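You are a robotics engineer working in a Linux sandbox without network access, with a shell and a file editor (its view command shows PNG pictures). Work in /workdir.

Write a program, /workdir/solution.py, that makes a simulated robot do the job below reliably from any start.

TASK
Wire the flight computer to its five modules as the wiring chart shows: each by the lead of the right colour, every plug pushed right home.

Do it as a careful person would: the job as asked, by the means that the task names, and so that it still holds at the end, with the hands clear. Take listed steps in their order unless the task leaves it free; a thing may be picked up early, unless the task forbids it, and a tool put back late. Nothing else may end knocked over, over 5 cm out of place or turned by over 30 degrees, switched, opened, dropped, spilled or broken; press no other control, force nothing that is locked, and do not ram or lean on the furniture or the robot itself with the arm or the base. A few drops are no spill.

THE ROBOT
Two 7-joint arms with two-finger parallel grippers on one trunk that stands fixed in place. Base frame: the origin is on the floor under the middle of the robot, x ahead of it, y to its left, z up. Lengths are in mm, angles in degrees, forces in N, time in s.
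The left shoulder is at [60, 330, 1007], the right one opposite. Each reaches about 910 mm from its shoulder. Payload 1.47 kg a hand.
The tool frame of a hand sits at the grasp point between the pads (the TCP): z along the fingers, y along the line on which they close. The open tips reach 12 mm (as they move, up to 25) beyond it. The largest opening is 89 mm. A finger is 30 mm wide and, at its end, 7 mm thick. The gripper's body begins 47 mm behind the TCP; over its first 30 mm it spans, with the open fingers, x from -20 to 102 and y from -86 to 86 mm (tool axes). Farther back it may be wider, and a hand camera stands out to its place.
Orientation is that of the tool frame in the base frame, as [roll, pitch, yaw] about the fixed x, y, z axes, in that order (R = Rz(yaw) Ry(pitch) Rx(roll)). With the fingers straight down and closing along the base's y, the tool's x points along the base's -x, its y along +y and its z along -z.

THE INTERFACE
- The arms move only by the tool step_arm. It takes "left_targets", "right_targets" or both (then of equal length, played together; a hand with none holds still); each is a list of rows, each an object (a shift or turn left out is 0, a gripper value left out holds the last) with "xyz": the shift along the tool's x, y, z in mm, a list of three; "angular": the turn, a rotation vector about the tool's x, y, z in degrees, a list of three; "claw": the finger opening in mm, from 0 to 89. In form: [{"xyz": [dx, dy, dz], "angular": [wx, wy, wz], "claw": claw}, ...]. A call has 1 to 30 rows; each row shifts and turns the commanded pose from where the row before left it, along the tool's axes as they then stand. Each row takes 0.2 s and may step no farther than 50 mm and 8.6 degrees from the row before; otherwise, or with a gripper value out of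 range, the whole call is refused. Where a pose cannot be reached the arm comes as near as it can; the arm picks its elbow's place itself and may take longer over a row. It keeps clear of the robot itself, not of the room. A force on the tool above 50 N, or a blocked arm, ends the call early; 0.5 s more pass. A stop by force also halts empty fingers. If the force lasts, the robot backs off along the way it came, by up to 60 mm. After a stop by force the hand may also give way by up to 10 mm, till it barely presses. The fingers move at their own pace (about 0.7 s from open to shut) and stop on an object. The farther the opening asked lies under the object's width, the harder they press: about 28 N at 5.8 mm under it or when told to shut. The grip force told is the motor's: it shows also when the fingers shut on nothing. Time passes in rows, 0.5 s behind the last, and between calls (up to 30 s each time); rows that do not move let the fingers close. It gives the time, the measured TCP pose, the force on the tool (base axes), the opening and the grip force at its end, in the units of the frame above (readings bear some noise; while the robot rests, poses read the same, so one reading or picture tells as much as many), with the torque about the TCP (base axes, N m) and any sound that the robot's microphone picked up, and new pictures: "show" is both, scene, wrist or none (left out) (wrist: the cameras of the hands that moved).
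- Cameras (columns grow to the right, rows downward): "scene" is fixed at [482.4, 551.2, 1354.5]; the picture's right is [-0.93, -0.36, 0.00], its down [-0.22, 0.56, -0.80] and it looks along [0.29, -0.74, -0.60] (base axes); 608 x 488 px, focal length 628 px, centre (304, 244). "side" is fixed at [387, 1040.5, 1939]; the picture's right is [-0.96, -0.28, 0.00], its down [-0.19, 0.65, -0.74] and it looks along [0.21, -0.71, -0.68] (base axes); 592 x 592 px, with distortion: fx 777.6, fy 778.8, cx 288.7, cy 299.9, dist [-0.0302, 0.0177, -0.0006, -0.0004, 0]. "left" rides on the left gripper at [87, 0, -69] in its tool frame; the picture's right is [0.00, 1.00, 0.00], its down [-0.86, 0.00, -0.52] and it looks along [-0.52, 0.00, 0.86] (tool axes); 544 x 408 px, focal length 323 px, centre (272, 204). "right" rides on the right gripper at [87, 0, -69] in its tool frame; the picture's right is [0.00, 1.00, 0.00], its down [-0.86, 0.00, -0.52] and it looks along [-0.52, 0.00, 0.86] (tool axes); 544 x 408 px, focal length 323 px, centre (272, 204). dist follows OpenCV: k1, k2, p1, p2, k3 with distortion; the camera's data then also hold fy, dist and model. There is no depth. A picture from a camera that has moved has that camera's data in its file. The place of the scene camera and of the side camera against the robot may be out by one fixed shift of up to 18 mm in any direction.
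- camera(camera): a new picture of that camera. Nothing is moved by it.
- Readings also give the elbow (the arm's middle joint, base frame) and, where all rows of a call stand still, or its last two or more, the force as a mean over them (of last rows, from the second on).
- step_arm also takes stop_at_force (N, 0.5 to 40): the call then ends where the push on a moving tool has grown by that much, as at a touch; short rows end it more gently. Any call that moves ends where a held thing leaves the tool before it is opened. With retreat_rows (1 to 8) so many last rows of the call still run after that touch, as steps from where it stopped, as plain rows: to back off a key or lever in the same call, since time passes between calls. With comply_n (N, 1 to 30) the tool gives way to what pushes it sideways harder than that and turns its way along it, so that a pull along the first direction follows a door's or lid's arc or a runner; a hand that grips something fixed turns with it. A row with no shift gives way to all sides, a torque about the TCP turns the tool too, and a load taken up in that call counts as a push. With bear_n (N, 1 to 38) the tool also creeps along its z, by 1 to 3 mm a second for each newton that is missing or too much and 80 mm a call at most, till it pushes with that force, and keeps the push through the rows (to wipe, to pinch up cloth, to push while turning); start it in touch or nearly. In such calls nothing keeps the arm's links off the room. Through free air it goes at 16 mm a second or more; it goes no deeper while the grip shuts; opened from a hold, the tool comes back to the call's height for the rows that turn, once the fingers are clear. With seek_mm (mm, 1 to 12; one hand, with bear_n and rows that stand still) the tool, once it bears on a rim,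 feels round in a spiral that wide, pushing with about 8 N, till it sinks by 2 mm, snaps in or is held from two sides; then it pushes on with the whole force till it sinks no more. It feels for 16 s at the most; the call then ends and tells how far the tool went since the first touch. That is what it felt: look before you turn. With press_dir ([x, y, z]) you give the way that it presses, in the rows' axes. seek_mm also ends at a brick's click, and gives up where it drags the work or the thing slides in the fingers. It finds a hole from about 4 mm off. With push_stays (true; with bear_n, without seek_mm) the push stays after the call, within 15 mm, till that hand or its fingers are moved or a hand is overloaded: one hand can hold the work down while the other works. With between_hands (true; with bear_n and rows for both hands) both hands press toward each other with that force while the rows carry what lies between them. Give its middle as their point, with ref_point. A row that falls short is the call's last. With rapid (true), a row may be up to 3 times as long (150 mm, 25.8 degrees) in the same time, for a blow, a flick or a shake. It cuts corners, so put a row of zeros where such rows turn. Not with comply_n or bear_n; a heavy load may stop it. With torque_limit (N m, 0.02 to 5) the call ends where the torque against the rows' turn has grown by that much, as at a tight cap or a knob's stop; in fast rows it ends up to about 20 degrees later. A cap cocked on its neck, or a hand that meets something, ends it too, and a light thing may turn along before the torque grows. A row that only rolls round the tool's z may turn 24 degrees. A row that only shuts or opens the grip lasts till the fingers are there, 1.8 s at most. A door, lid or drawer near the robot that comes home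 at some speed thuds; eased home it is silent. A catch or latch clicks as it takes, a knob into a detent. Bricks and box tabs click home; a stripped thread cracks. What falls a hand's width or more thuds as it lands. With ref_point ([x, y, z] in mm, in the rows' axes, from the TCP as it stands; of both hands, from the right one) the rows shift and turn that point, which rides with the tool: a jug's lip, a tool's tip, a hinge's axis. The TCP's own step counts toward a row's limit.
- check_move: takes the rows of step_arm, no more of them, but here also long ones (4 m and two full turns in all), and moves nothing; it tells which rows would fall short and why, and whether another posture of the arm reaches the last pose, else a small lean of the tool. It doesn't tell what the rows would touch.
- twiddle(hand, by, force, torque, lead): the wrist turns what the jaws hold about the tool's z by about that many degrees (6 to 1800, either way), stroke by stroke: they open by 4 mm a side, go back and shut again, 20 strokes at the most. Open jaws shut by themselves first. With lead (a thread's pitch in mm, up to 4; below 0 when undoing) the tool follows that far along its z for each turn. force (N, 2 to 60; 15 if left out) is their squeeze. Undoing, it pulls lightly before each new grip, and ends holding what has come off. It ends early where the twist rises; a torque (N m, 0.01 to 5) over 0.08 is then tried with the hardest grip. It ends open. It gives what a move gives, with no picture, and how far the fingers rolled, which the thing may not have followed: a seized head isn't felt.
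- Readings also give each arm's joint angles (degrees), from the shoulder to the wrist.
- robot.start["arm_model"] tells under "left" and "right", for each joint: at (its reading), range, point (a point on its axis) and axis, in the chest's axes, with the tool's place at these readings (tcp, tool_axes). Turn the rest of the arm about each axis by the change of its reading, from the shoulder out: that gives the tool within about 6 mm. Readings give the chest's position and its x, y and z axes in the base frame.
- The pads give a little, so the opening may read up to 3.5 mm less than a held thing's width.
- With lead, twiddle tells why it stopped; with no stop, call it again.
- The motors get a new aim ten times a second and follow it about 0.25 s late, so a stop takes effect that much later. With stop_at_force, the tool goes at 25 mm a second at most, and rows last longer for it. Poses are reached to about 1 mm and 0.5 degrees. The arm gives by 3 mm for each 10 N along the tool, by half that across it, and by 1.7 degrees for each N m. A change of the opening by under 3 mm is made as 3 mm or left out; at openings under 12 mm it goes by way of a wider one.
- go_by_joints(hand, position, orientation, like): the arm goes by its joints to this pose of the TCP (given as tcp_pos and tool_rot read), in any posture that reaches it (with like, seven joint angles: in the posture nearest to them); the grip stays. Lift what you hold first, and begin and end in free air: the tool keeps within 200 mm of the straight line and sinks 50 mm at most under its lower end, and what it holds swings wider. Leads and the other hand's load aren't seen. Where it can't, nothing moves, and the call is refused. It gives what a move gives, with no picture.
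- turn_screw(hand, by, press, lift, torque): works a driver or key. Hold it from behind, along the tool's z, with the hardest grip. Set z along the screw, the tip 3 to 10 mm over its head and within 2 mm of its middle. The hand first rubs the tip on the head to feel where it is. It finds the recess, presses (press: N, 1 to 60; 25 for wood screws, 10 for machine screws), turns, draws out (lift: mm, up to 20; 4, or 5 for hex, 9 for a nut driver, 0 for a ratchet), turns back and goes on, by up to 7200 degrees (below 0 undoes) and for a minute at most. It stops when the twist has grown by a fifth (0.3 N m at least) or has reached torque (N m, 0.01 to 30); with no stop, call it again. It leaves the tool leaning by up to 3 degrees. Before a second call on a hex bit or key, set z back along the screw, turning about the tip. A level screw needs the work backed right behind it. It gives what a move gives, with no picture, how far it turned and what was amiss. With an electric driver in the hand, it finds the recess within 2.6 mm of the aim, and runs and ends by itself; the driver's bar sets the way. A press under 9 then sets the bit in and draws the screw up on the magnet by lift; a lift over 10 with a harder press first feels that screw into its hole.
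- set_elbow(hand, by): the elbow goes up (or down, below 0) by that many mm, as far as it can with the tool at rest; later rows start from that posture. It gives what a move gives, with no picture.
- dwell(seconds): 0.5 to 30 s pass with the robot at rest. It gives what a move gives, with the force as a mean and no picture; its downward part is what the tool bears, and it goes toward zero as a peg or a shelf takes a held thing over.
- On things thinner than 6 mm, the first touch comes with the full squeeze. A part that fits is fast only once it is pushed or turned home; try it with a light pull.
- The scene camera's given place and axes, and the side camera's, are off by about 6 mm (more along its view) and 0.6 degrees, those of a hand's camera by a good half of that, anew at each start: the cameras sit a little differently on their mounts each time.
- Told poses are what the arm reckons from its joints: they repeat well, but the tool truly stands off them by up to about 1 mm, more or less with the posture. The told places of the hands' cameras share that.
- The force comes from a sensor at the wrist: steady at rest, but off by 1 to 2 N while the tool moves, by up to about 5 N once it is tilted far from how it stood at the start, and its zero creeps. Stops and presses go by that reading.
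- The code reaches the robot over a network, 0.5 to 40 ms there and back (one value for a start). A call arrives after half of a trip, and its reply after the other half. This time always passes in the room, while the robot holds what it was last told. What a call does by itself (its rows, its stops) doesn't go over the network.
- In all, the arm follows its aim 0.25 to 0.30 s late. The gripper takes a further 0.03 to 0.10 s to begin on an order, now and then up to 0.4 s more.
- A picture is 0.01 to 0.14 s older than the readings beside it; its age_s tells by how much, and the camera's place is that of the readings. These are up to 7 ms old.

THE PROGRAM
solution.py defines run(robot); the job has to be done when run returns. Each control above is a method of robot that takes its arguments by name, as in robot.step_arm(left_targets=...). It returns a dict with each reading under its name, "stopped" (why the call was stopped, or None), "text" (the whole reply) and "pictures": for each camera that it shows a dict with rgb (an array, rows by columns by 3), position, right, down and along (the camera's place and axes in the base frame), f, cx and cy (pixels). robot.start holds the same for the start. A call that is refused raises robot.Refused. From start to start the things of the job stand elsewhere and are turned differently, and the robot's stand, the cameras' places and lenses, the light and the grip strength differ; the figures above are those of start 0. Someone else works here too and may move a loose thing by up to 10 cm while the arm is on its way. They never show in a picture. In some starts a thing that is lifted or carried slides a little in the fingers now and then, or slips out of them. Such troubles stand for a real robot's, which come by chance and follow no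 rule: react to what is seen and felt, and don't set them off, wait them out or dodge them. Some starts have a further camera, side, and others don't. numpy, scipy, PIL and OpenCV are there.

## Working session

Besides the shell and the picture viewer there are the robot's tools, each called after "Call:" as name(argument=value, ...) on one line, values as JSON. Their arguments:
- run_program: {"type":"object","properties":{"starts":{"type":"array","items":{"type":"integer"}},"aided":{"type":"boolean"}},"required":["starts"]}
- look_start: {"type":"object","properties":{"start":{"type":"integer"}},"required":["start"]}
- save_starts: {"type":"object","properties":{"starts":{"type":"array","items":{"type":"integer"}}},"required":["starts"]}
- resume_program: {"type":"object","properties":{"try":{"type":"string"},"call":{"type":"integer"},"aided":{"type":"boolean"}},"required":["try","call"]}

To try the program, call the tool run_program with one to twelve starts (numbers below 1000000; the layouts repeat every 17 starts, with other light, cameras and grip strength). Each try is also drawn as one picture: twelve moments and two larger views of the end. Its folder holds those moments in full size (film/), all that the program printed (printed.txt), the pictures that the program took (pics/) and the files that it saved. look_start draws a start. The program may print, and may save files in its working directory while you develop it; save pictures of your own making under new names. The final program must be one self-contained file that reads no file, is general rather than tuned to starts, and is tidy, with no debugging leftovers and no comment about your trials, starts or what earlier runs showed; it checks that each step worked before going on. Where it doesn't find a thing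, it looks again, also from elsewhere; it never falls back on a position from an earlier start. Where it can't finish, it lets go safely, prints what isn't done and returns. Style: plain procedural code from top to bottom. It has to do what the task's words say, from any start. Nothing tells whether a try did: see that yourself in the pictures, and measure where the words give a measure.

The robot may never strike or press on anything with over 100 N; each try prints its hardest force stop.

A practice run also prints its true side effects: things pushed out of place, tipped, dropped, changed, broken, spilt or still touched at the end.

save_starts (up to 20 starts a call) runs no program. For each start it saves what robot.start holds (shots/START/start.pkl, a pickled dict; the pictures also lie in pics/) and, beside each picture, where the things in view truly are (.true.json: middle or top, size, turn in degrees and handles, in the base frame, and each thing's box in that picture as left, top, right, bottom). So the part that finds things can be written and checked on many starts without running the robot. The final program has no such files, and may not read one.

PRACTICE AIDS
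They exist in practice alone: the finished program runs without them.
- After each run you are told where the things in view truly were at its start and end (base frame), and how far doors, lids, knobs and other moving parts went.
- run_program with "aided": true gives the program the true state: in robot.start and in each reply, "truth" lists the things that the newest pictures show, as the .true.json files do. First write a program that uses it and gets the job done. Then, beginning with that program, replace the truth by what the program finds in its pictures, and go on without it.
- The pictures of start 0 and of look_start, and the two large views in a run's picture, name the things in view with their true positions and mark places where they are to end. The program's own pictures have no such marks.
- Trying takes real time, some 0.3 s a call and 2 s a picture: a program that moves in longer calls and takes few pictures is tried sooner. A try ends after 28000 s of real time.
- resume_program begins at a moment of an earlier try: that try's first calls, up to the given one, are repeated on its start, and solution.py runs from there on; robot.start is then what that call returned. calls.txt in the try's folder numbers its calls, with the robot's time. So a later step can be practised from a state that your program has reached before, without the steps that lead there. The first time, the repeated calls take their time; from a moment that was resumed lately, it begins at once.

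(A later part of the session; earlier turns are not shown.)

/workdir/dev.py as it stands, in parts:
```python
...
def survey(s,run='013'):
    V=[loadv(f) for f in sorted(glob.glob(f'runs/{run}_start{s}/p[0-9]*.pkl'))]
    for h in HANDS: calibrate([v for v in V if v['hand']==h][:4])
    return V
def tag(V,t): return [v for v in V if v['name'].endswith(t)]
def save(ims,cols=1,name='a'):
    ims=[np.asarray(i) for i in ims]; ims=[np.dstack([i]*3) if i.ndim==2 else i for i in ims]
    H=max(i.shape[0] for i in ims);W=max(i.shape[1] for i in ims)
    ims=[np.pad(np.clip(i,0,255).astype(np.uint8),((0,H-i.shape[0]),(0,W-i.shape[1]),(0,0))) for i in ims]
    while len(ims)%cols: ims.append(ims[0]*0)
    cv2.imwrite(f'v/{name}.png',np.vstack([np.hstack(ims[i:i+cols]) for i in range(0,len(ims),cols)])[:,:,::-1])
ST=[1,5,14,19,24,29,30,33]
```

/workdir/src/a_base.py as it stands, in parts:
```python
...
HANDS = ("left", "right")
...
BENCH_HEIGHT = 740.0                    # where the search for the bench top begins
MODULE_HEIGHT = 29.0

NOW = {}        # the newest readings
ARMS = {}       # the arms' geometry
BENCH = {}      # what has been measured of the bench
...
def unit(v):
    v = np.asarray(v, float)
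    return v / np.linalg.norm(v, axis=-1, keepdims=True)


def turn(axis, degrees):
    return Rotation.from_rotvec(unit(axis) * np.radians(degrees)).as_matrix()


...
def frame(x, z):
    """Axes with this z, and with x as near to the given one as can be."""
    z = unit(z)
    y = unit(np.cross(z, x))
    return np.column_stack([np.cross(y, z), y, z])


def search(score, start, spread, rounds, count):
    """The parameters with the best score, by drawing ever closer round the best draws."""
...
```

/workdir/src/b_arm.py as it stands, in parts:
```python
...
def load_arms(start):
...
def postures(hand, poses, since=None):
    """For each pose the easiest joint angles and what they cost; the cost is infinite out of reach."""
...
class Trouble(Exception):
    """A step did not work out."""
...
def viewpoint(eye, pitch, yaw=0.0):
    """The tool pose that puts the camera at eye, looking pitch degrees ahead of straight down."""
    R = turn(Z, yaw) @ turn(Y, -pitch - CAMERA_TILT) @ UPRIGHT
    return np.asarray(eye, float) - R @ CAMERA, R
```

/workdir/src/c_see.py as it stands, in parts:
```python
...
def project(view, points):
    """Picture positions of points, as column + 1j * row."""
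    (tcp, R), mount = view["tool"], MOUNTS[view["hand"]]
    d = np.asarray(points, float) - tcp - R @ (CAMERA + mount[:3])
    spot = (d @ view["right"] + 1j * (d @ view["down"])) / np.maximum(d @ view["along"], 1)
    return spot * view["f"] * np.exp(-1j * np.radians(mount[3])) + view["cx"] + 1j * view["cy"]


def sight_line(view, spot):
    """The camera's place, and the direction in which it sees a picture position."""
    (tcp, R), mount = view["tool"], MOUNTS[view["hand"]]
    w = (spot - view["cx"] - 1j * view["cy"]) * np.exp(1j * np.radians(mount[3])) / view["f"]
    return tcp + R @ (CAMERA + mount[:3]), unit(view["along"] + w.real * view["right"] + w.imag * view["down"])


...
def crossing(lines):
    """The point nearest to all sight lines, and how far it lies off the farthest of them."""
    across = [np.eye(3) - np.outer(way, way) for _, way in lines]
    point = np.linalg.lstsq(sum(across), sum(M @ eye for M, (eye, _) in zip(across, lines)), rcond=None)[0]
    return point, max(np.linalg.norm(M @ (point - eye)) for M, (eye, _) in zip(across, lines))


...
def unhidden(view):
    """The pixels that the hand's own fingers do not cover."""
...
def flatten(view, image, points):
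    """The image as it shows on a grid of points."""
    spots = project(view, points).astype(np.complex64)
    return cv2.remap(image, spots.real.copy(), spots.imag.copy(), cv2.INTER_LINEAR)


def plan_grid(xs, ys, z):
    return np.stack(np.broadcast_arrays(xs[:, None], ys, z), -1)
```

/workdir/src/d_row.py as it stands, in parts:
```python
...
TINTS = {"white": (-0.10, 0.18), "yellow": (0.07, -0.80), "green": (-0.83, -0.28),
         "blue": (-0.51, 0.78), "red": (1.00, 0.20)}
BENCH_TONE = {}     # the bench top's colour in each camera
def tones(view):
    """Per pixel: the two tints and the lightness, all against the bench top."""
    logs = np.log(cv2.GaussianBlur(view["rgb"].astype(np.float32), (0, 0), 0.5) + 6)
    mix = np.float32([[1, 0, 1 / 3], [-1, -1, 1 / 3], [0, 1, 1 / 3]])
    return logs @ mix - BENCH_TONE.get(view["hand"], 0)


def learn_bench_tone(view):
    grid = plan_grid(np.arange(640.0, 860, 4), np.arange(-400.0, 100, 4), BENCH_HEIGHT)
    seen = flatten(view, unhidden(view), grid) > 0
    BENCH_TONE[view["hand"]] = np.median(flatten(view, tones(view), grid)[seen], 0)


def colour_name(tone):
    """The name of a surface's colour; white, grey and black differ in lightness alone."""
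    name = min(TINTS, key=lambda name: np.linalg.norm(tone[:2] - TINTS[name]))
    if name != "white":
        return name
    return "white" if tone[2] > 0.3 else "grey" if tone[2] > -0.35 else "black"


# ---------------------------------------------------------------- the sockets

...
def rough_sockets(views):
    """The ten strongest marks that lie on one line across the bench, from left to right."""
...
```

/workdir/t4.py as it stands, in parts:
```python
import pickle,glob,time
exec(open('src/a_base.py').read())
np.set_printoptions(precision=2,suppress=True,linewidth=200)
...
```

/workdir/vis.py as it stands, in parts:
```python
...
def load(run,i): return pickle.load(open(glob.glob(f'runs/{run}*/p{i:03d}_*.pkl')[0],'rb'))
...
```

View /workdir/v/a.png

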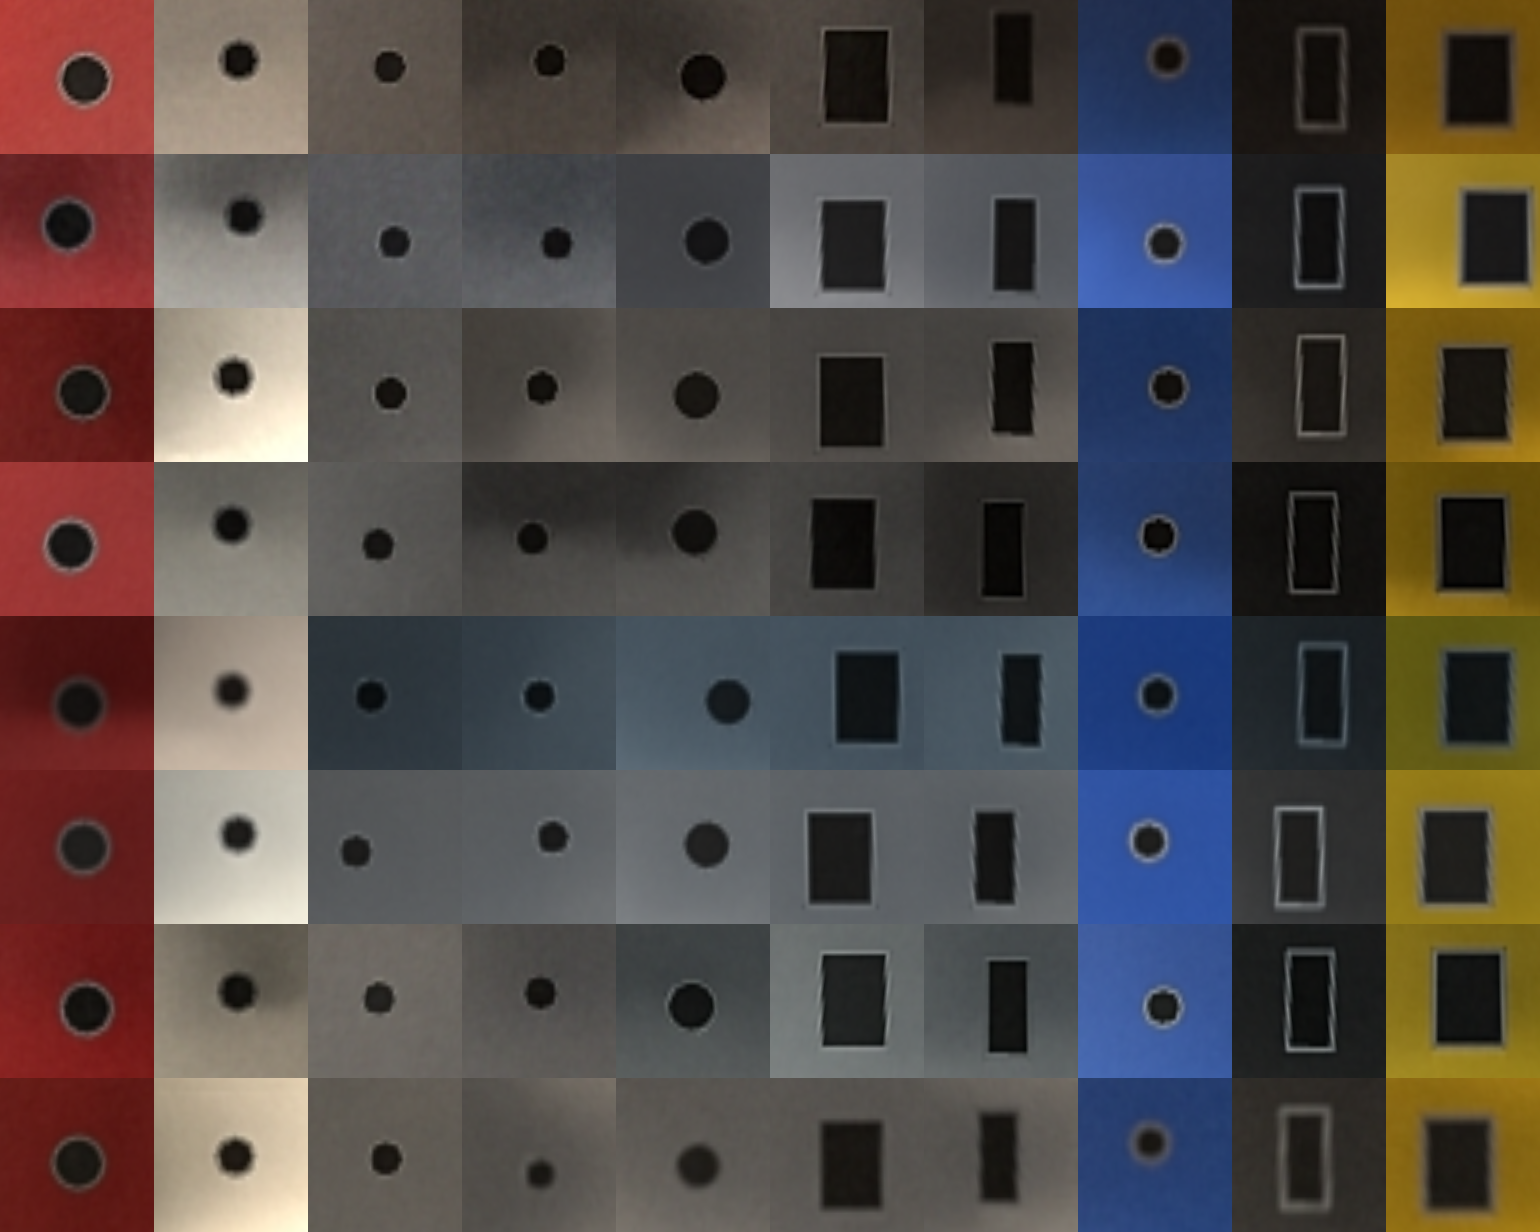

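```bash
cd /workdir && cat >> src/d_row.py <<'EOF'

def socket_outline(kind):
    """A filter that answers to the edge of this kind of socket, at 5 px a mm."""
    x, y = np.abs(np.mgrid[-45:46, -45:46] / 5)
    long, short = np.array(KINDS[kind]["socket"]) / 2
    outside = np.hypot(x, y) - long if long == short else np.maximum(x - long, y - short)
    edge = outside * np.exp(-(outside / 0.7) ** 2)
    return np.float32(np.where(edge > 0, edge / edge[edge > 0].sum(), -edge / edge[edge < 0].sum()))


def sight_socket(view, near, kind):
    """The sight line to a socket of this kind near a point, and how clearly it shows."""
    offsets = np.arange(-17, 17.1, 0.2)
    grid = plan_grid(near[0] + offsets, near[1] + offsets, near[2])
    if not flatten(view, unhidden(view), grid).all():
        return None, 0
    grey = flatten(view, np.log(view["rgb"].max(2) + np.float32(15)), grid)
    answer = np.abs(cv2.matchTemplate(grey, socket_outline(kind), cv2.TM_CCORR))
    row, column = np.unravel_index(answer.argmax(), answer.shape)
    return sight_line(view, project(view, grid[row + 45, column + 45])), answer.max()


def measure_sockets(rough, wide_views, close_views):
    """Each socket's place, its kind and the colour of the box that it is in."""
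    sockets = []
    for near in rough:
        views = sorted(close_views, key=lambda view: abs(view["tool"][0][1] - near[1]))[:3]
        sights = {kind: [sight_socket(view, near, kind) for view in views] for kind in KINDS}
        kind = max(KINDS, key=lambda kind: sum(clear for _, clear in sights[kind]))
        lines = [line for line, clear in sights[kind] if clear > 0.1]
        if not lines:
            raise Trouble(f"no socket shows near {np.round(near)}")
        view = min(wide_views, key=lambda view: abs(view["tool"][0][1] - near[1]))
        beside = plan_grid(near[0] + np.arange(-8.0, 9, 2), near[1] + np.array([-14.0, -11, 11, 14]), near[2])
        sockets.append({"kind": kind, "lines": lines, "tone": np.median(flatten(view, tones(view), beside), (0, 1))})
    crossings = [crossing(socket["lines"]) for socket in sockets if len(socket["lines"]) > 1]
    heights = [point[2] for point, miss in crossings if miss < 1.5]
    if len(heights) < 4:
        raise Trouble("the sockets' height is unclear")
    for socket in sockets:
        points = np.array([eye + way * (np.median(heights) - eye[2]) / way[2] for eye, way in socket.pop("lines")])
        socket["at"] = points[np.linalg.norm(points - points[0], axis=1) < 3].mean(0)
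    return sockets

EOF
python3 - <<'EOF'
s=open('src/a_base.py').read()
s=s.replace('''
NOW = {}  ''','''
# The kinds of connector: the socket's mouth, the plug's body (thin, wide, long) and its metal tip.
KINDS = {
    "jack": {"socket": (4.4, 4.4), "body": (12, 12, 26), "tip": (3.5, 3.5, 14)},
    "barrel": {"socket": (6.4, 6.4), "body": (12, 12, 26), "tip": (5.5, 5.5, 10)},
    "square": {"socket": (13, 9), "body": (13, 16, 26), "tip": (8, 12, 13)},
    "flat": {"socket": (13, 5.6), "body": (10, 17, 26), "tip": (4.5, 12, 9)}}

NOW = {}  ''')
open('src/a_base.py','w').write(s)
EOF
cat > t5.py <<'EOF'
exec(open('dev.py').read())
out=[]
for s in ST:
    V=survey(s); BENCH_TONE.clear()
    for v in tag(V,'row'): learn_bench_tone(v)
    t=time.time(); S=rough_sockets(tag(V,'row')); K=measure_sockets(S,tag(V,'row'),tag(V,'sock'))
    A=np.array([k['at'] for k in K])
    print(s,round(time.time()-t,1),A[0,2].round(1),A[:,0],np.diff(A[:,1]),''.join(k['kind'][0] for k in K)); print('    ',[colour_name(k['tone'])[:3] for k in K],np.array([k['tone'][2]*10 for k in K]))
    v=tag(V,'chart')[0]; yc=A[:,1].mean()
    g=np.stack(np.broadcast_arrays(920.,np.arange(yc+300,yc-300,-1.),np.arange(1100,740,-1.)[:,None]),-1)
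    out.append(flatten(v,v['rgb']*unhidden(v)[...,None],g))
save(out,3)
EOF
python3 t5.py
```

```text
1 0.9 768.7 [582.4 582.4 582.1 582.2 582.6 582.4 583.  582.9 583.8 583.5] [-75.4 -73.  -40.9 -40.9 -40.9 -40.7 -73.  -75.1 -75. ] bjjjbsfjfs
     ['red', 'whi', 'gre', 'gre', 'gre', 'gre', 'gre', 'blu', 'bla', 'yel'] [-1.   6.7  2.3  2.   1.9  2.   1.9  1.1 -5.8 -0.1]
5 0.9 768.5 [583.4 582.9 583.  583.  583.3 583.2 583.1 583.7 584.1 583.6] [-76.9 -72.6 -41.1 -40.5 -41.1 -41.  -73.  -76.2 -75.2] bjjjbsfjfs
     ['red', 'whi', 'gre', 'gre', 'gre', 'whi', 'whi', 'blu', 'bla', 'yel'] [-1.   5.7  1.9  2.   1.8  3.4  3.1  0.1 -6.4  0. ]
14 0.8 769.4 [584.3 584.  584.2 583.9 583.9 583.8 583.9 584.  584.1 584. ] [-74.7 -73.3 -40.8 -40.9 -40.9 -41.2 -73.  -75.1 -74.7] bjjjbsfjfs
     ['red', 'whi', 'gre', 'gre', 'whi', 'whi', 'gre', 'blu', 'bla', 'yel'] [-3.   4.6  2.1  2.   3.2  3.1  2.8 -0.1 -7.2 -1. ]
19 0.9 769.0 [583.2 583.2 583.1 583.3 583.4 583.3 583.5 583.3 583.5 583.5] [-75.1 -73.1 -41.3 -40.7 -41.1 -41.  -73.2 -75.5 -75.1] bjjjbsfjfs
     ['red', 'whi', 'gre', 'gre', 'gre', 'gre', 'gre', 'blu', 'bla', 'yel'] [-1.2  6.8  2.   1.7  1.7  1.7  1.8  0.5 -5.1  0.7]
24 0.9 767.6 [583.3 583.3 583.1 583.6 583.4 583.2 583.2 583.3 582.9 582.6] [-74.7 -73.6 -42.2 -41.2 -41.8 -42.3 -70.5 -75.7 -76. ] bjjjbsfjfs
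     ['red', 'whi', 'gre', 'gre', 'whi', 'whi', 'gre', 'blu', 'bla', 'yel'] [-2.7  6.7  2.6  2.5  3.6  3.2  2.6 -0.2 -7.2 -0.6]
29 0.8 769.1 [583.2 583.2 583.3 583.3 583.3 583.7 583.8 583.7 583.9 583.7] [-75.1 -73.2 -41.  -41.  -41.3 -40.8 -72.8 -75.1 -74.8] bjjjbsfjfs
     ['red', 'whi', 'gre', 'gre', 'gre', 'gre', 'gre', 'blu', 'bla', 'yel'] [-3.1  6.3  2.4  2.2  2.7  2.4  2.  -0.8 -8.1 -1.5]
30 0.8 769.2 [583.4 583.4 583.4 583.4 583.2 583.2 583.3 583.3 583.5 583.3] [-75.1 -72.8 -41.  -41.  -41.1 -40.9 -73.1 -74.9 -74.8] bjjjbsfjfs
     ['red', 'whi', 'gre', 'gre', 'gre', 'gre', 'gre', 'blu', 'bla', 'yel'] [ 0.2  6.3  2.4  2.4  2.2  2.6  2.4 -0.1 -7.5 -1. ]
33 0.8 768.8 [584.  583.3 583.3 583.1 583.3 583.4 583.6 583.6 583.7 583.5] [-75.2 -73.3 -41.  -41.1 -41.  -41.  -73.  -74.8 -74.9] bjjjbsfjfs
     ['red', 'whi', 'gre', 'gre', 'gre', 'gre', 'gre', 'blu', 'bla', 'yel'] [-3.   5.1  2.2  1.7  2.5  2.   1.4 -0.8 -7.8 -1.5]
```

View /workdir/v/a.png

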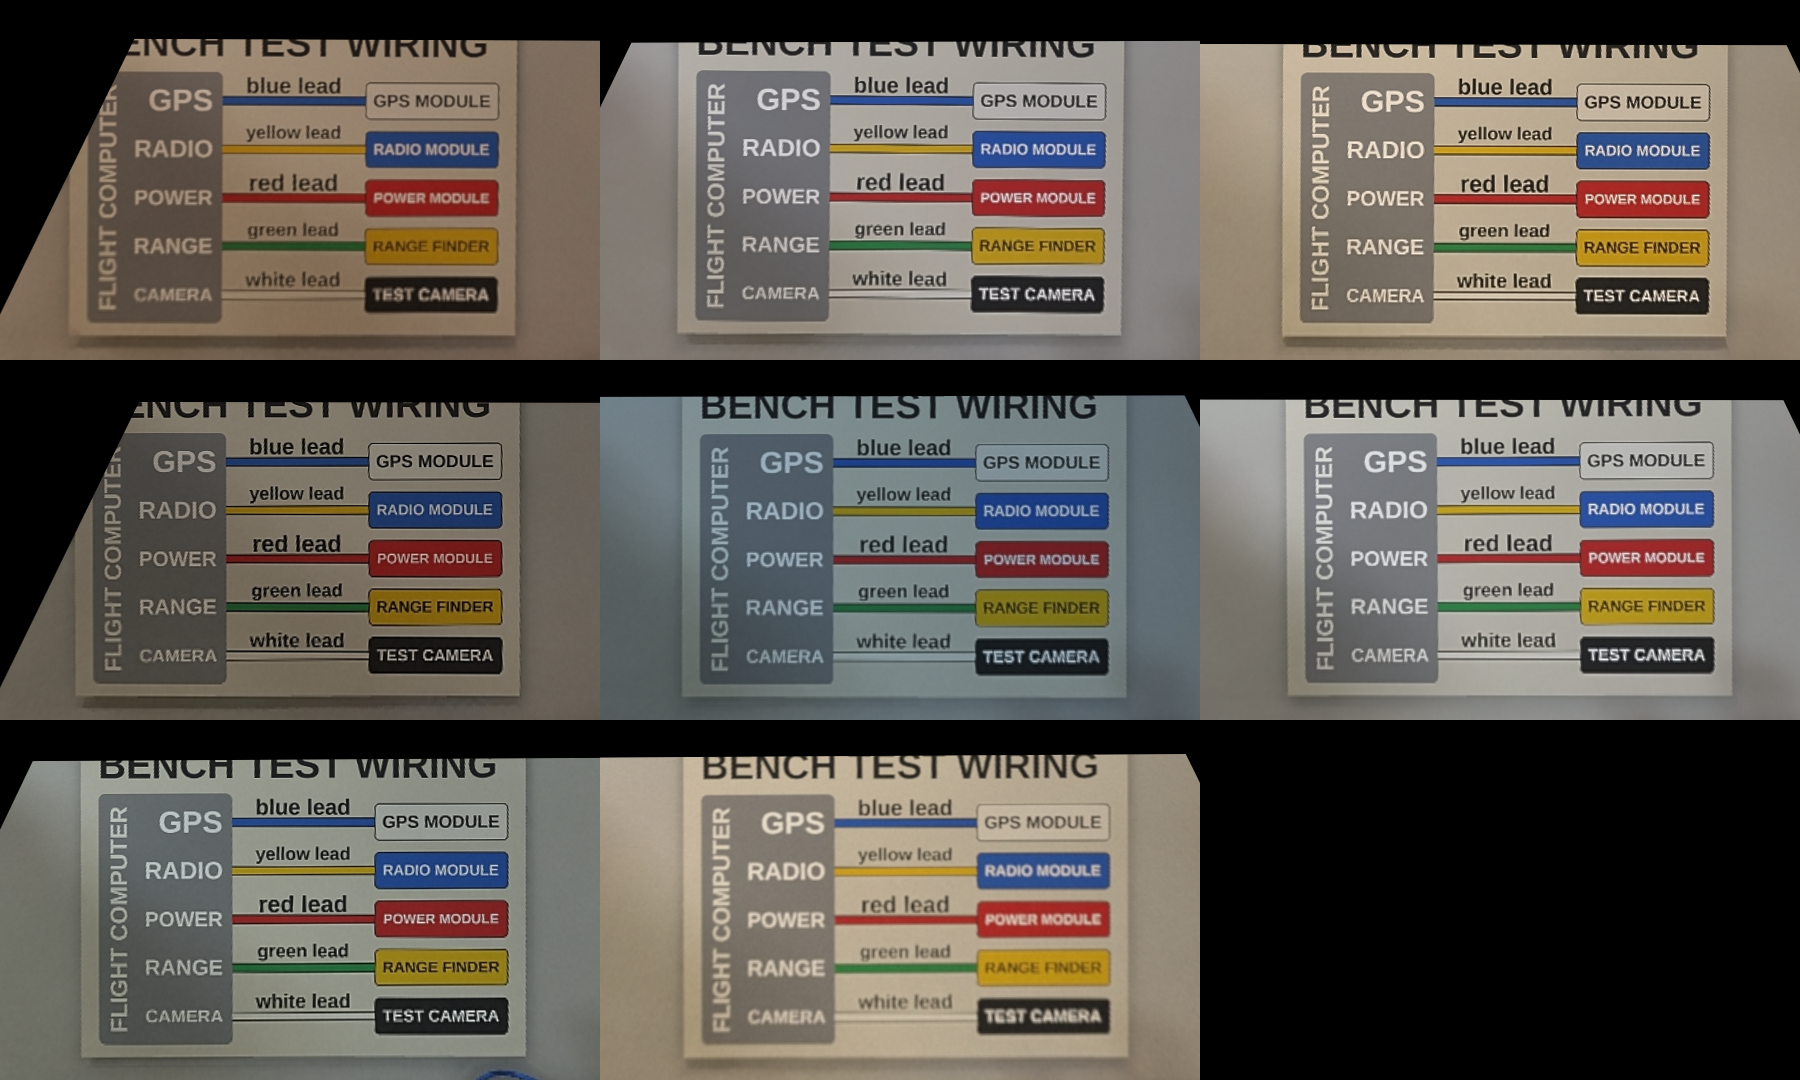

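```bash
cd /workdir && python3 - <<'EOF'
s=open('src/d_row.py').read()
a=s.index('def colour_name'); b=s.index('# ---------------------------------------------------------------- the sockets')
s=s[:a]+'''def colour_index(tone):
    """Which of the tints each tone is nearest to."""
    return np.linalg.norm(tone[..., None, :2] - np.float32(list(TINTS.values())), axis=-1).argmin(-1)


'''+s[b:]
a=s.index('def measure_sockets')
s=s[:a]+'''def measure_sockets(rough, wide_views, close_views):
    """Each socket's kind, its place as either hand finds it, and the tone of the box that it is in."""
    sockets, heights = [], {hand: [] for hand in HANDS}
    for near in rough:
        views = [view for view in close_views if abs(view["tool"][0][1] - near[1]) < 115]
        sights = {kind: [sight_socket(view, near, kind) for view in views] for kind in KINDS}
        kind = max(KINDS, key=lambda kind: sum(clear for _, clear in sights[kind]))
        lines = {hand: [line for view, (line, clear) in zip(views, sights[kind])
                        if clear > 0.1 and view["hand"] == hand] for hand in HANDS}
        if not any(lines.values()):
            raise Trouble(f"no socket shows near {np.round(near)}")
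        for hand in HANDS:
            if len(lines[hand]) > 1 and crossing(lines[hand])[1] < 1.5:
                heights[hand].append(crossing(lines[hand])[0][2])
        view = min(wide_views, key=lambda view: abs(view["tool"][0][1] - near[1]))
        beside = plan_grid(near[0] + np.arange(-8.0, 9, 2), near[1] + np.array([-14.0, -11, 11, 14]), near[2])
        sockets.append({"kind": kind, "lines": lines, "tone": np.median(flatten(view, tones(view), beside), (0, 1))})
    if min(map(len, heights.values())) < 2:
        raise Trouble("the sockets' height is unclear")
    for socket in sockets:
        for hand, lines in socket.pop("lines").items():
            if lines:
                socket[hand] = np.median([eye + way * (np.median(heights[hand]) - eye[2]) / way[2]
                                          for eye, way in lines], 0)
        socket["at"] = np.mean([socket[hand] for hand in HANDS if hand in socket], 0)
    return sockets


def sort_sockets(sockets):
    """The computer's five sockets from left to right, and the modules' sockets by the module's colour."""
    first = min(range(6), key=lambda i: sockets[i]["at"][1] - sockets[i + 4]["at"][1])
    computer, modules = sockets[first:first + 5], {}
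    grey = np.median([socket["tone"][2] for socket in computer])
    for socket in sockets[:first] + sockets[first + 5:]:
        colour = list(TINTS)[colour_index(socket["tone"])]
        modules["black" if colour == "white" and socket["tone"][2] < grey - 0.3 else colour] = socket
    if len(modules) < 5:
        raise Trouble("the five modules cannot be told apart")
    return computer, modules


# ---------------------------------------------------------------- the chart

def read_chart(view, module_colours):
    """The chart's rows from the top down: the colour of the lead, and that of the module it runs to."""
    ys, zs = np.mean(BENCH["row_y"]) + np.arange(300.0, -400, -1), BENCH["table"] + np.arange(400.0, 35, -1)
    grid = np.stack(np.broadcast_arrays(BENCH["wall"], ys, zs[:, None]), -1)
    tone, seen = flatten(view, tones(view), grid), flatten(view, unhidden(view), grid) > 0
    coloured = seen & (np.linalg.norm(tone[..., :2] - TINTS["white"], axis=2) > 0.4)
    masks = {name: coloured & (colour_index(tone) == i) for i, name in enumerate(TINTS) if name != "white"}
    masks["black"] = seen & ~coloured & (tone[..., 2] < np.percentile(tone[seen][:, 2], 70) - 0.75)
    depth = ndimage.median_filter(coloured.sum(0), 25) / max(np.percentile(coloured.sum(0), 95), 1)
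    columns = (np.abs(depth - 0.3) < 0.2, 5, TINTS), (depth > 0.6, 27, module_colours)
    found = [{}, {}]
    for heights, (column, thickness, names) in zip(found, columns):
        for name in set(names) - {"white"}:
            cover = ndimage.uniform_filter1d(masks[name][:, column].sum(1) / max(column.sum(), 1), thickness)
            if cover.max() < 0.4:
                raise Trouble(f"nothing {name} shows on the chart")
            heights[name] = cover.argmax()
    marks = sorted([*found[0].values(), *found[1].values()])
    rows = np.array([mark for mark, before in zip(marks, [-99] + marks) if mark - before > 16])
    leads, modules = ({np.abs(rows - mark).argmin(): name for name, mark in heights.items()} for heights in found)
    if len(rows) != 5 or len(leads) != 4 or len(modules) != 4:
        raise Trouble("the chart's five rows are unclear")
    return [(leads.get(row, "white"), modules.get(row, "white")) for row in range(5)]


def note_bench(sockets):
    places = np.array([socket["at"] for socket in sockets])
    BENCH.update(row_x=places[:, 0].mean(), row_y=(places[-1, 1], places[0, 1]), top=places[:, 2].mean(),
                 table=places[:, 2].mean() - MODULE_HEIGHT, wall=places[:, 0].mean() + BENCH_DEPTH,
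                 ahead=unit(np.cross((places[0] - places[-1]) * (1, 1, 0), Z)))

'''
open('src/d_row.py','w').write(s)
EOF
sed -i 's/^MODULE_HEIGHT = 29.0/&\nBENCH_DEPTH = 335.0                     # from the row of sockets to the wall/' src/a_base.py
cat > t5.py <<'EOF'
exec(open('dev.py').read())
out=[]
for s in ST:
    V=survey(s); BENCH_TONE.clear()
    for v in tag(V,'row'): learn_bench_tone(v)
    t=time.time(); S=rough_sockets(tag(V,'row')); K=measure_sockets(S,tag(V,'row'),tag(V,'sock'))
    note_bench(K); comp,mods=sort_sockets(K)
    print(s,[k['left']-k['right'] for k in K if 'left' in k and 'right' in k][:3],read_chart(tag(V,'chart')[0],mods),list(mods))
s=pickle.load(open('shots/5/start.pkl','rb')); NOW.update(s); load_arms(s)
q0=np.array([0,30,0,90,0,60,0])
for e,p,yaw in [((600,-200,1060),55,0),((640,-250,1050),55,10),((600,-300,1060),50,15),((560,-250,1000),55,10),((600,-250,1150),42,10),((650,-250,1150),35,10)]:
    print(e,p,*postures('right',[viewpoint(e,p,yaw)],q0))
def grip(F,P,s,th,dep):
    w,c,t=P.T; z=w*np.cos(np.radians(th))-t*np.sin(np.radians(th)); return F+s*t-z*dep,frame(t,z)
BENCH['row_y']=(-450,260)
for th in (10,20,30):
  for y in (-450,-330,-200,-100,0,100,200):
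    print(th,y,*postures('right',[grip(np.array([583,y,772.]),np.eye(3),28,th,14)],q0))
EOF
python3 t5.py
```

```text
1 [array([-1.7, -0.8, -0.1]), array([-1.6, -0.7, -0.1]), array([-1.9, -0.7, -0.1])] [('blue', 'white'), ('yellow', 'blue'), ('red', 'red'), ('green', 'yellow'), ('white', 'black')] ['red', 'white', 'blue', 'black', 'yellow']
5 [array([-0.8, -1.4, -0.3]), array([-0.9, -1.5, -0.3]), array([-1.1, -1.2, -0.3])] [('blue', 'white'), ('yellow', 'blue'), ('red', 'red'), ('green', 'yellow'), ('white', 'black')] ['red', 'white', 'blue', 'black', 'yellow']
14 [array([ 1.3, -1.1,  1.4]), array([ 1.3, -0.5,  1.4]), array([ 1.3, -0.1,  1.4])] [('blue', 'white'), ('yellow', 'blue'), ('red', 'red'), ('green', 'yellow'), ('white', 'black')] ['red', 'white', 'blue', 'black', 'yellow']
19 [array([-0.4, -0.6,  0.1]), array([-0.4, -0.3,  0.1]), array([-0.1, -0.2,  0.1])] [('blue', 'white'), ('yellow', 'blue'), ('red', 'red'), ('green', 'yellow'), ('white', 'black')] ['red', 'white', 'blue', 'black', 'yellow']
24 [array([ 2. , -0.7,  2.1]), array([1.8, 0.5, 2.1]), array([1.2, 1.9, 2.1])] [('blue', 'white'), ('yellow', 'blue'), ('red', 'red'), ('green', 'yellow'), ('white', 'black')] ['red', 'white', 'blue', 'black', 'yellow']
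29 [array([ 0.1, -0.2,  0.4]), array([-0.1,  0. ,  0.4]), array([-0.2,  0.1,  0.4])] [('blue', 'white'), ('yellow', 'blue'), ('red', 'red'), ('green', 'yellow'), ('white', 'black')] ['red', 'white', 'blue', 'black', 'yellow']
30 [array([ 0.2, -0.2,  0.4]), array([ 0. , -0.2,  0.4]), array([ 0. , -0.3,  0.4])] [('blue', 'white'), ('yellow', 'blue'), ('red', 'red'), ('green', 'yellow'), ('white', 'black')] ['red', 'white', 'blue', 'black', 'yellow']
33 [array([ 1.8, -0.3,  1.5]), array([1.2, 0.1, 1.5]), array([1. , 0.4, 1.5])] [('blue', 'white'), ('yellow', 'blue'), ('red', 'red'), ('green', 'yellow'), ('white', 'black')] ['red', 'white', 'blue', 'black', 'yellow']
(600, -200, 1060) 55 [[ 26.5  34.7  -5.9 129.8  22.8 -70.3  -2.9]] [29.9]
(640, -250, 1050) 55 [[  3.8  38.3   3.4 124.6  -3.6 -68.9  -1. ]] [24.1]
(600, -300, 1060) 50 [[ -6.2  28.8   1.7 136.5 -21.1 -67.    4.5]] [23.9]
(560, -250, 1000) 55 [[  4.8  41.8   4.1 137.2  -2.  -84.9  -2.7]] [43.]
(600, -250, 1150) 42 [[  8.1   5.4  -1.4 142.1  -4.9 -40.8   2.9]] [15.8]
(650, -250, 1150) 35 [[  0.7   7.8   4.7 133.   -8.9 -27.1   5.4]] [17.4]
10 -450 [[-71.4  37.5  43.2 143.2 149.7  60.4 162.3]] [117.2]
10 -330 [[ 50.4  78.7 -46.8 141.2  17.8 -88.9  54.6]] [82.3]
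10 -200 [[  71.5   37.2  -42.2  142.5 -148.3   59.9 -163.7]] [115.4]
10 -100 [[  13.5   33.1   23.3  136.4 -144.5   76.5  162.2]] [97.4]
10 0 [[  30.3   38.8   18.2  122.7 -132.2   74.2  157.3]] [73.8]
10 100 [[  48.4   46.4    7.6  104.8 -119.8   68.4  151.6]] [51.9]
10 200 [[  67.    58.9  -10.    81.4 -101.    58.   142.6]] [32.9]
20 -450 [[-23.2  47.1  -1.4 141.2 -23.5 -78.   -2.5]] [38.7]
20 -330 [[  0.   46.9   0.  145.5   0.  -82.4   0. ]] [39.5]
20 -200 [[ 24.7  47.2   1.7 140.4  25.4 -77.4   2.2]] [38.4]
20 -100 [[ 60.4  51.  -18.3 131.6  43.5 -60.5  11.6]] [28.6]
20 0 [[ 57.   54.9  -3.5 111.3  60.2 -60.1 -11.3]] [24.5]
20 100 [[ 55.1  66.6   9.2  81.1  70.9 -63.4 -35.9]] [32.]
20 200 [[ 62.9  54.6  -7.1  82.2 -94.8  50.1 134.3]] [28.4]
30 -450 [[-25.6  37.    1.1 144.8 -24.  -61.4  -1.5]] [20.4]
30 -330 [[  0.   36.    0.  149.4   0.  -65.5   0. ]] [24.2]
30 -200 [[ 27.5  37.2  -1.  144.   26.  -60.8   1.3]] [20.]
30 -100 [[ 44.   40.7  -1.5 132.   45.7 -54.1  -5.2]] [21.3]
30 0 [[ 57.1  48.   -3.8 112.4  66.8 -47.7 -19.6]] [24.2]
30 100 [[  43.3   39.5    7.3  103.  -104.4   45.6  135.2]] [27.3]
30 200 [[ 59.6  52.1  -5.7  81.7 -84.2  42.9 123. ]] [26.5]
```

```bash
cd /workdir
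cat > src/e_plug.py <<'EOF'

# ---------------------------------------------------------------- the plugs

def box_corners(middle, size, axes=np.eye(3)):
    return middle + (np.array(list(itertools.product((-0.5, 0.5), repeat=3))) * size) @ axes.T


def paint(image, view, corners, value):
    """Fill the outline that a convex thing has in the picture."""
    if ((corners - sight_line(view, 0j)[0]) @ view["along"]).min() > 10:
        spots = project(view, corners)
        cv2.fillConvexPoly(image, cv2.convexHull(np.int32(np.column_stack([spots.real, spots.imag]).round())), value)


def colour_score(view, colour):
    """Per pixel: 1 where it shows this colour of lead, -1 where it does not, 0 where that cannot be told."""
    tone, tint = tones(view), np.float32(TINTS[colour])
    along, across = (tone[..., :2] @ axis / (tint @ tint) for axis in (tint, tint[::-1] * np.float32([1, -1])))
    score = np.clip((along - (0.55 if colour == "white" else 0.38)) * 4, -1, 1)
    if colour == "white":
        foreign = (np.linalg.norm(tone[..., :2] - tint, axis=2) > 0.3) | (tone[..., 2] < -0.7)
    else:
        foreign = np.abs(across) > 0.15 + 0.3 * np.abs(along)
    score = np.float32(np.where(foreign, np.minimum(score, -0.4), score))
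    blind = 1 - unhidden(view)
    for shade, corners in BENCH["boxes"]:
        if shade == colour or (colour == "white" and shade in ("grey", "black")):
            paint(blind, view, corners, 1)
    score[(blind > 0) & (score > -0.5) | (unhidden(view) == 0)] = 0
    return cv2.copyMakeBorder(score[1:-1, 1:-1], 1, 1, 1, 1, cv2.BORDER_CONSTANT, value=0)


def blurred(view, score, near, blur):
    """The score smoothed by that many mm at the distance of a point."""
    depth = max((near - sight_line(view, 0j)[0]) @ view["along"], 40)
    return cv2.GaussianBlur(score, (0, 0), blur * view["f"] / depth)


def outline_score(views, scores, kind, middles, axes, spacing):
    """The coloured area in mm2 that plugs with these middles and axes cover in the pictures, less the rest."""
    size, total = np.array(KINDS[kind]["body"], float), 0
    lines = [((np.arange(n) + 0.5) / n - 0.5) * length for length in size for n in [int(np.ceil(length / spacing))]]
    tail = np.arange(1.5, 20, 3)
    for view, score in zip(views, scores):
        to_eye = np.einsum("nij,ni->nj", axes, unit(sight_line(view, 0j)[0] - middles))
        points, areas = [], []
        for k in range(3):
            face = np.array(list(itertools.product(*(lines[:k] + [[size[k] / 2]] + lines[k + 1:]))))
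            points.append(face * np.where(to_eye < 0, -1, 1)[:, None])
            areas.append(np.repeat(np.abs(to_eye[:, k, None]) * size.prod() / size[k] / len(face), len(face), 1))
        slope = np.hypot(to_eye[:, 0], to_eye[:, 1])[:, None]
        in_sight = np.clip(tail * slope - size[:2].mean() / 2 * np.abs(to_eye[:, 2:]) + 0.5, 0, 1)
        points.append(np.broadcast_to((size[2] / 2 + tail)[:, None] * Z, (len(axes), len(tail), 3)))
        areas.append(3 * np.interp(tail, (0, 12, 20), (7, 4.5, 2)) * slope * in_sight)
        spots = middles[:, None] + np.concatenate(points, 1) @ axes.transpose(0, 2, 1)
        total = total + (flatten(view, score, spots) * np.concatenate(areas, 1)).sum(1)
    return total / len(views)


def refine_plug(views, scores, kind, middle, axes, spread, blur, rounds=8, count=120):
    """Shift and turn a plug's body, by about spread (mm, tilt, roll), until it fits the pictures best."""
    smooth = [blurred(view, score, middle, blur) for view, score in zip(views, scores)]

    def moved(change):
        return middle + change[..., :3], axes @ Rotation.from_rotvec(change[..., 3:], degrees=True).as_matrix()

    change, fit = search(lambda change: outline_score(views, smooth, kind, *moved(change), 2.2 * blur),
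                         np.zeros(6), np.repeat(spread, (3, 2, 1)), rounds, count)
    return *moved(change), fit


def fit_plug(views, colour, kind, near, reach=35):
    """The middle and axes of the plug's body nearest to a point, and how much of it shows."""
    scores, offsets = [colour_score(view, colour) for view in views], np.arange(-reach, reach + 1, 2.5)
    grid = np.array([plan_grid(near[0] + offsets, near[1] + offsets, z)
                     for z in BENCH["table"] + np.arange(6, 110, 2.5)])
    votes = sum(flatten(view, blurred(view, score, near, 4), grid.reshape(-1, len(offsets), 3)).ravel()
                for view, score in zip(views, scores)) / len(views)
    grid = grid.reshape(-1, 3)
    middle = grid[np.argmax(votes - np.linalg.norm(grid - near, axis=1) / 400)]
    tails = np.array([turn(Z, yaw) @ turn(Y, -rise) @ X for rise in (-30, 0, 30, 60) for yaw in range(0, 360, 20)])
    tries = [(middle + shift * tail, frame(Z, tail)) for tail in tails for shift in (-6, 0, 6)]
    smooth = [blurred(view, score, middle, 2) for view, score in zip(views, scores)]
    middle, axes = tries[outline_score(views, smooth, kind, *map(np.array, zip(*tries)), 4).argmax()]
    fits = [refine_plug(views, scores, kind, middle, axes @ flip, (3, 12, 25), 1.6, 6)
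            for flip in (np.eye(3), turn(X, 180))]
    middle, axes, _ = max(fits, key=lambda fit: fit[2])
    fits = [refine_plug(views, scores, kind, middle, axes @ turn(Z, roll), (0.8, 4, 12), 0.9)
            for roll in range(0, 90 if is_round(kind) else 180, 45)]
    middle, axes, fit = max(fits, key=lambda fit: fit[2])
    plain = [np.ones_like(score) for score in scores]
    return middle, axes, fit / outline_score(views, plain, kind, middle[None], axes[None], 4)[0]


def is_round(kind):
    return KINDS[kind]["socket"][0] == KINDS[kind]["socket"][1]

EOF
python3 - <<'EOF'
s=open('src/d_row.py').read()
s=s[:s.index('def note_bench')]+'''def note_bench(computer, modules):
    """Keep the measures of the bench, and the boxes that stand on it with their colours."""
    places = np.array(sorted((socket["at"] for socket in [*computer, *modules.values()]), key=lambda at: at[1]))
    ahead, (row_x, _, top) = unit(np.cross((places[-1] - places[0]) * (1, 1, 0), Z)), places.mean(0)
    BENCH.update(row_x=row_x, row_y=(places[0, 1], places[-1, 1]), top=top, table=top - MODULE_HEIGHT,
                 wall=row_x + BENCH_DEPTH, axes=frame(ahead, Z), boxes=[])
    for shade, socket in [("grey", computer[2]), *modules.items()]:
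        width = computer[0]["at"][1] - computer[4]["at"][1] + 44 if shade == "grey" else 54
        for length, height, inset in ((66, MODULE_HEIGHT + 1, 0), (96, 4, 16)):
            middle = socket["at"] - 6 * ahead + (height / 2 - MODULE_HEIGHT) * Z
            BENCH["boxes"].append((shade, box_corners(middle, (length, width - inset, height), BENCH["axes"])))

'''
open('src/d_row.py','w').write(s)
s=open('dev.py').read()
s+='''
def bench(V):
    BENCH_TONE.clear()
    for v in tag(V,'row'): learn_bench_tone(v)
    K=measure_sockets(rough_sockets(tag(V,'row')),tag(V,'row'),tag(V,'sock')); comp,mods=sort_sockets(K); note_bench(comp,mods); return comp,mods
KIND=dict(white='flat',green='square',red='barrel',blue='jack',yellow='jack')
def drawbox(v,c,A,kind,s=5,half=32,img=None):
    w=project(v,c); M=np.array([[s,0,-s*(w.real-half)],[0,s,-s*(w.imag-half)]])
    im=cv2.warpAffine(v['rgb'] if img is None else img,M,(2*half*s,2*half*s),flags=cv2.INTER_CUBIC)
    C=(project(v,np.vstack([box_corners(c,KINDS[kind]['body'],A),c+13*A[:,2],c+28*A[:,2]]))-w+half*(1+1j))*s
    for i,j in [(i,j) for i in range(8) for j in range(i) if bin(i^j).count('1')==1]+[(8,9)]:
        cv2.line(im,(int(C[i].real),int(C[i].imag)),(int(C[j].real),int(C[j].imag)),(255,0,255),1,cv2.LINE_AA)
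    return im
'''
open('dev.py','w').write(s)
EOF
cat > t7.py <<'EOF'
exec(open('dev.py').read())
out=[]
for s in (5,24,33):
    V=survey(s); bench(V)
    v=tag(V,'top')[0]; im=v['rgb'].copy()
    for sh,c in BENCH['boxes']:
        w=project(v,c); cv2.polylines(im,[cv2.convexHull(np.int32(np.column_stack([w.real,w.imag])))],True,(255,0,255))
    out+=[im,127+127*colour_score(v,'white'),127+127*colour_score(v,'yellow')]
save(out,3)
EOF
python3 t7.py
```

```text
(no output)
```

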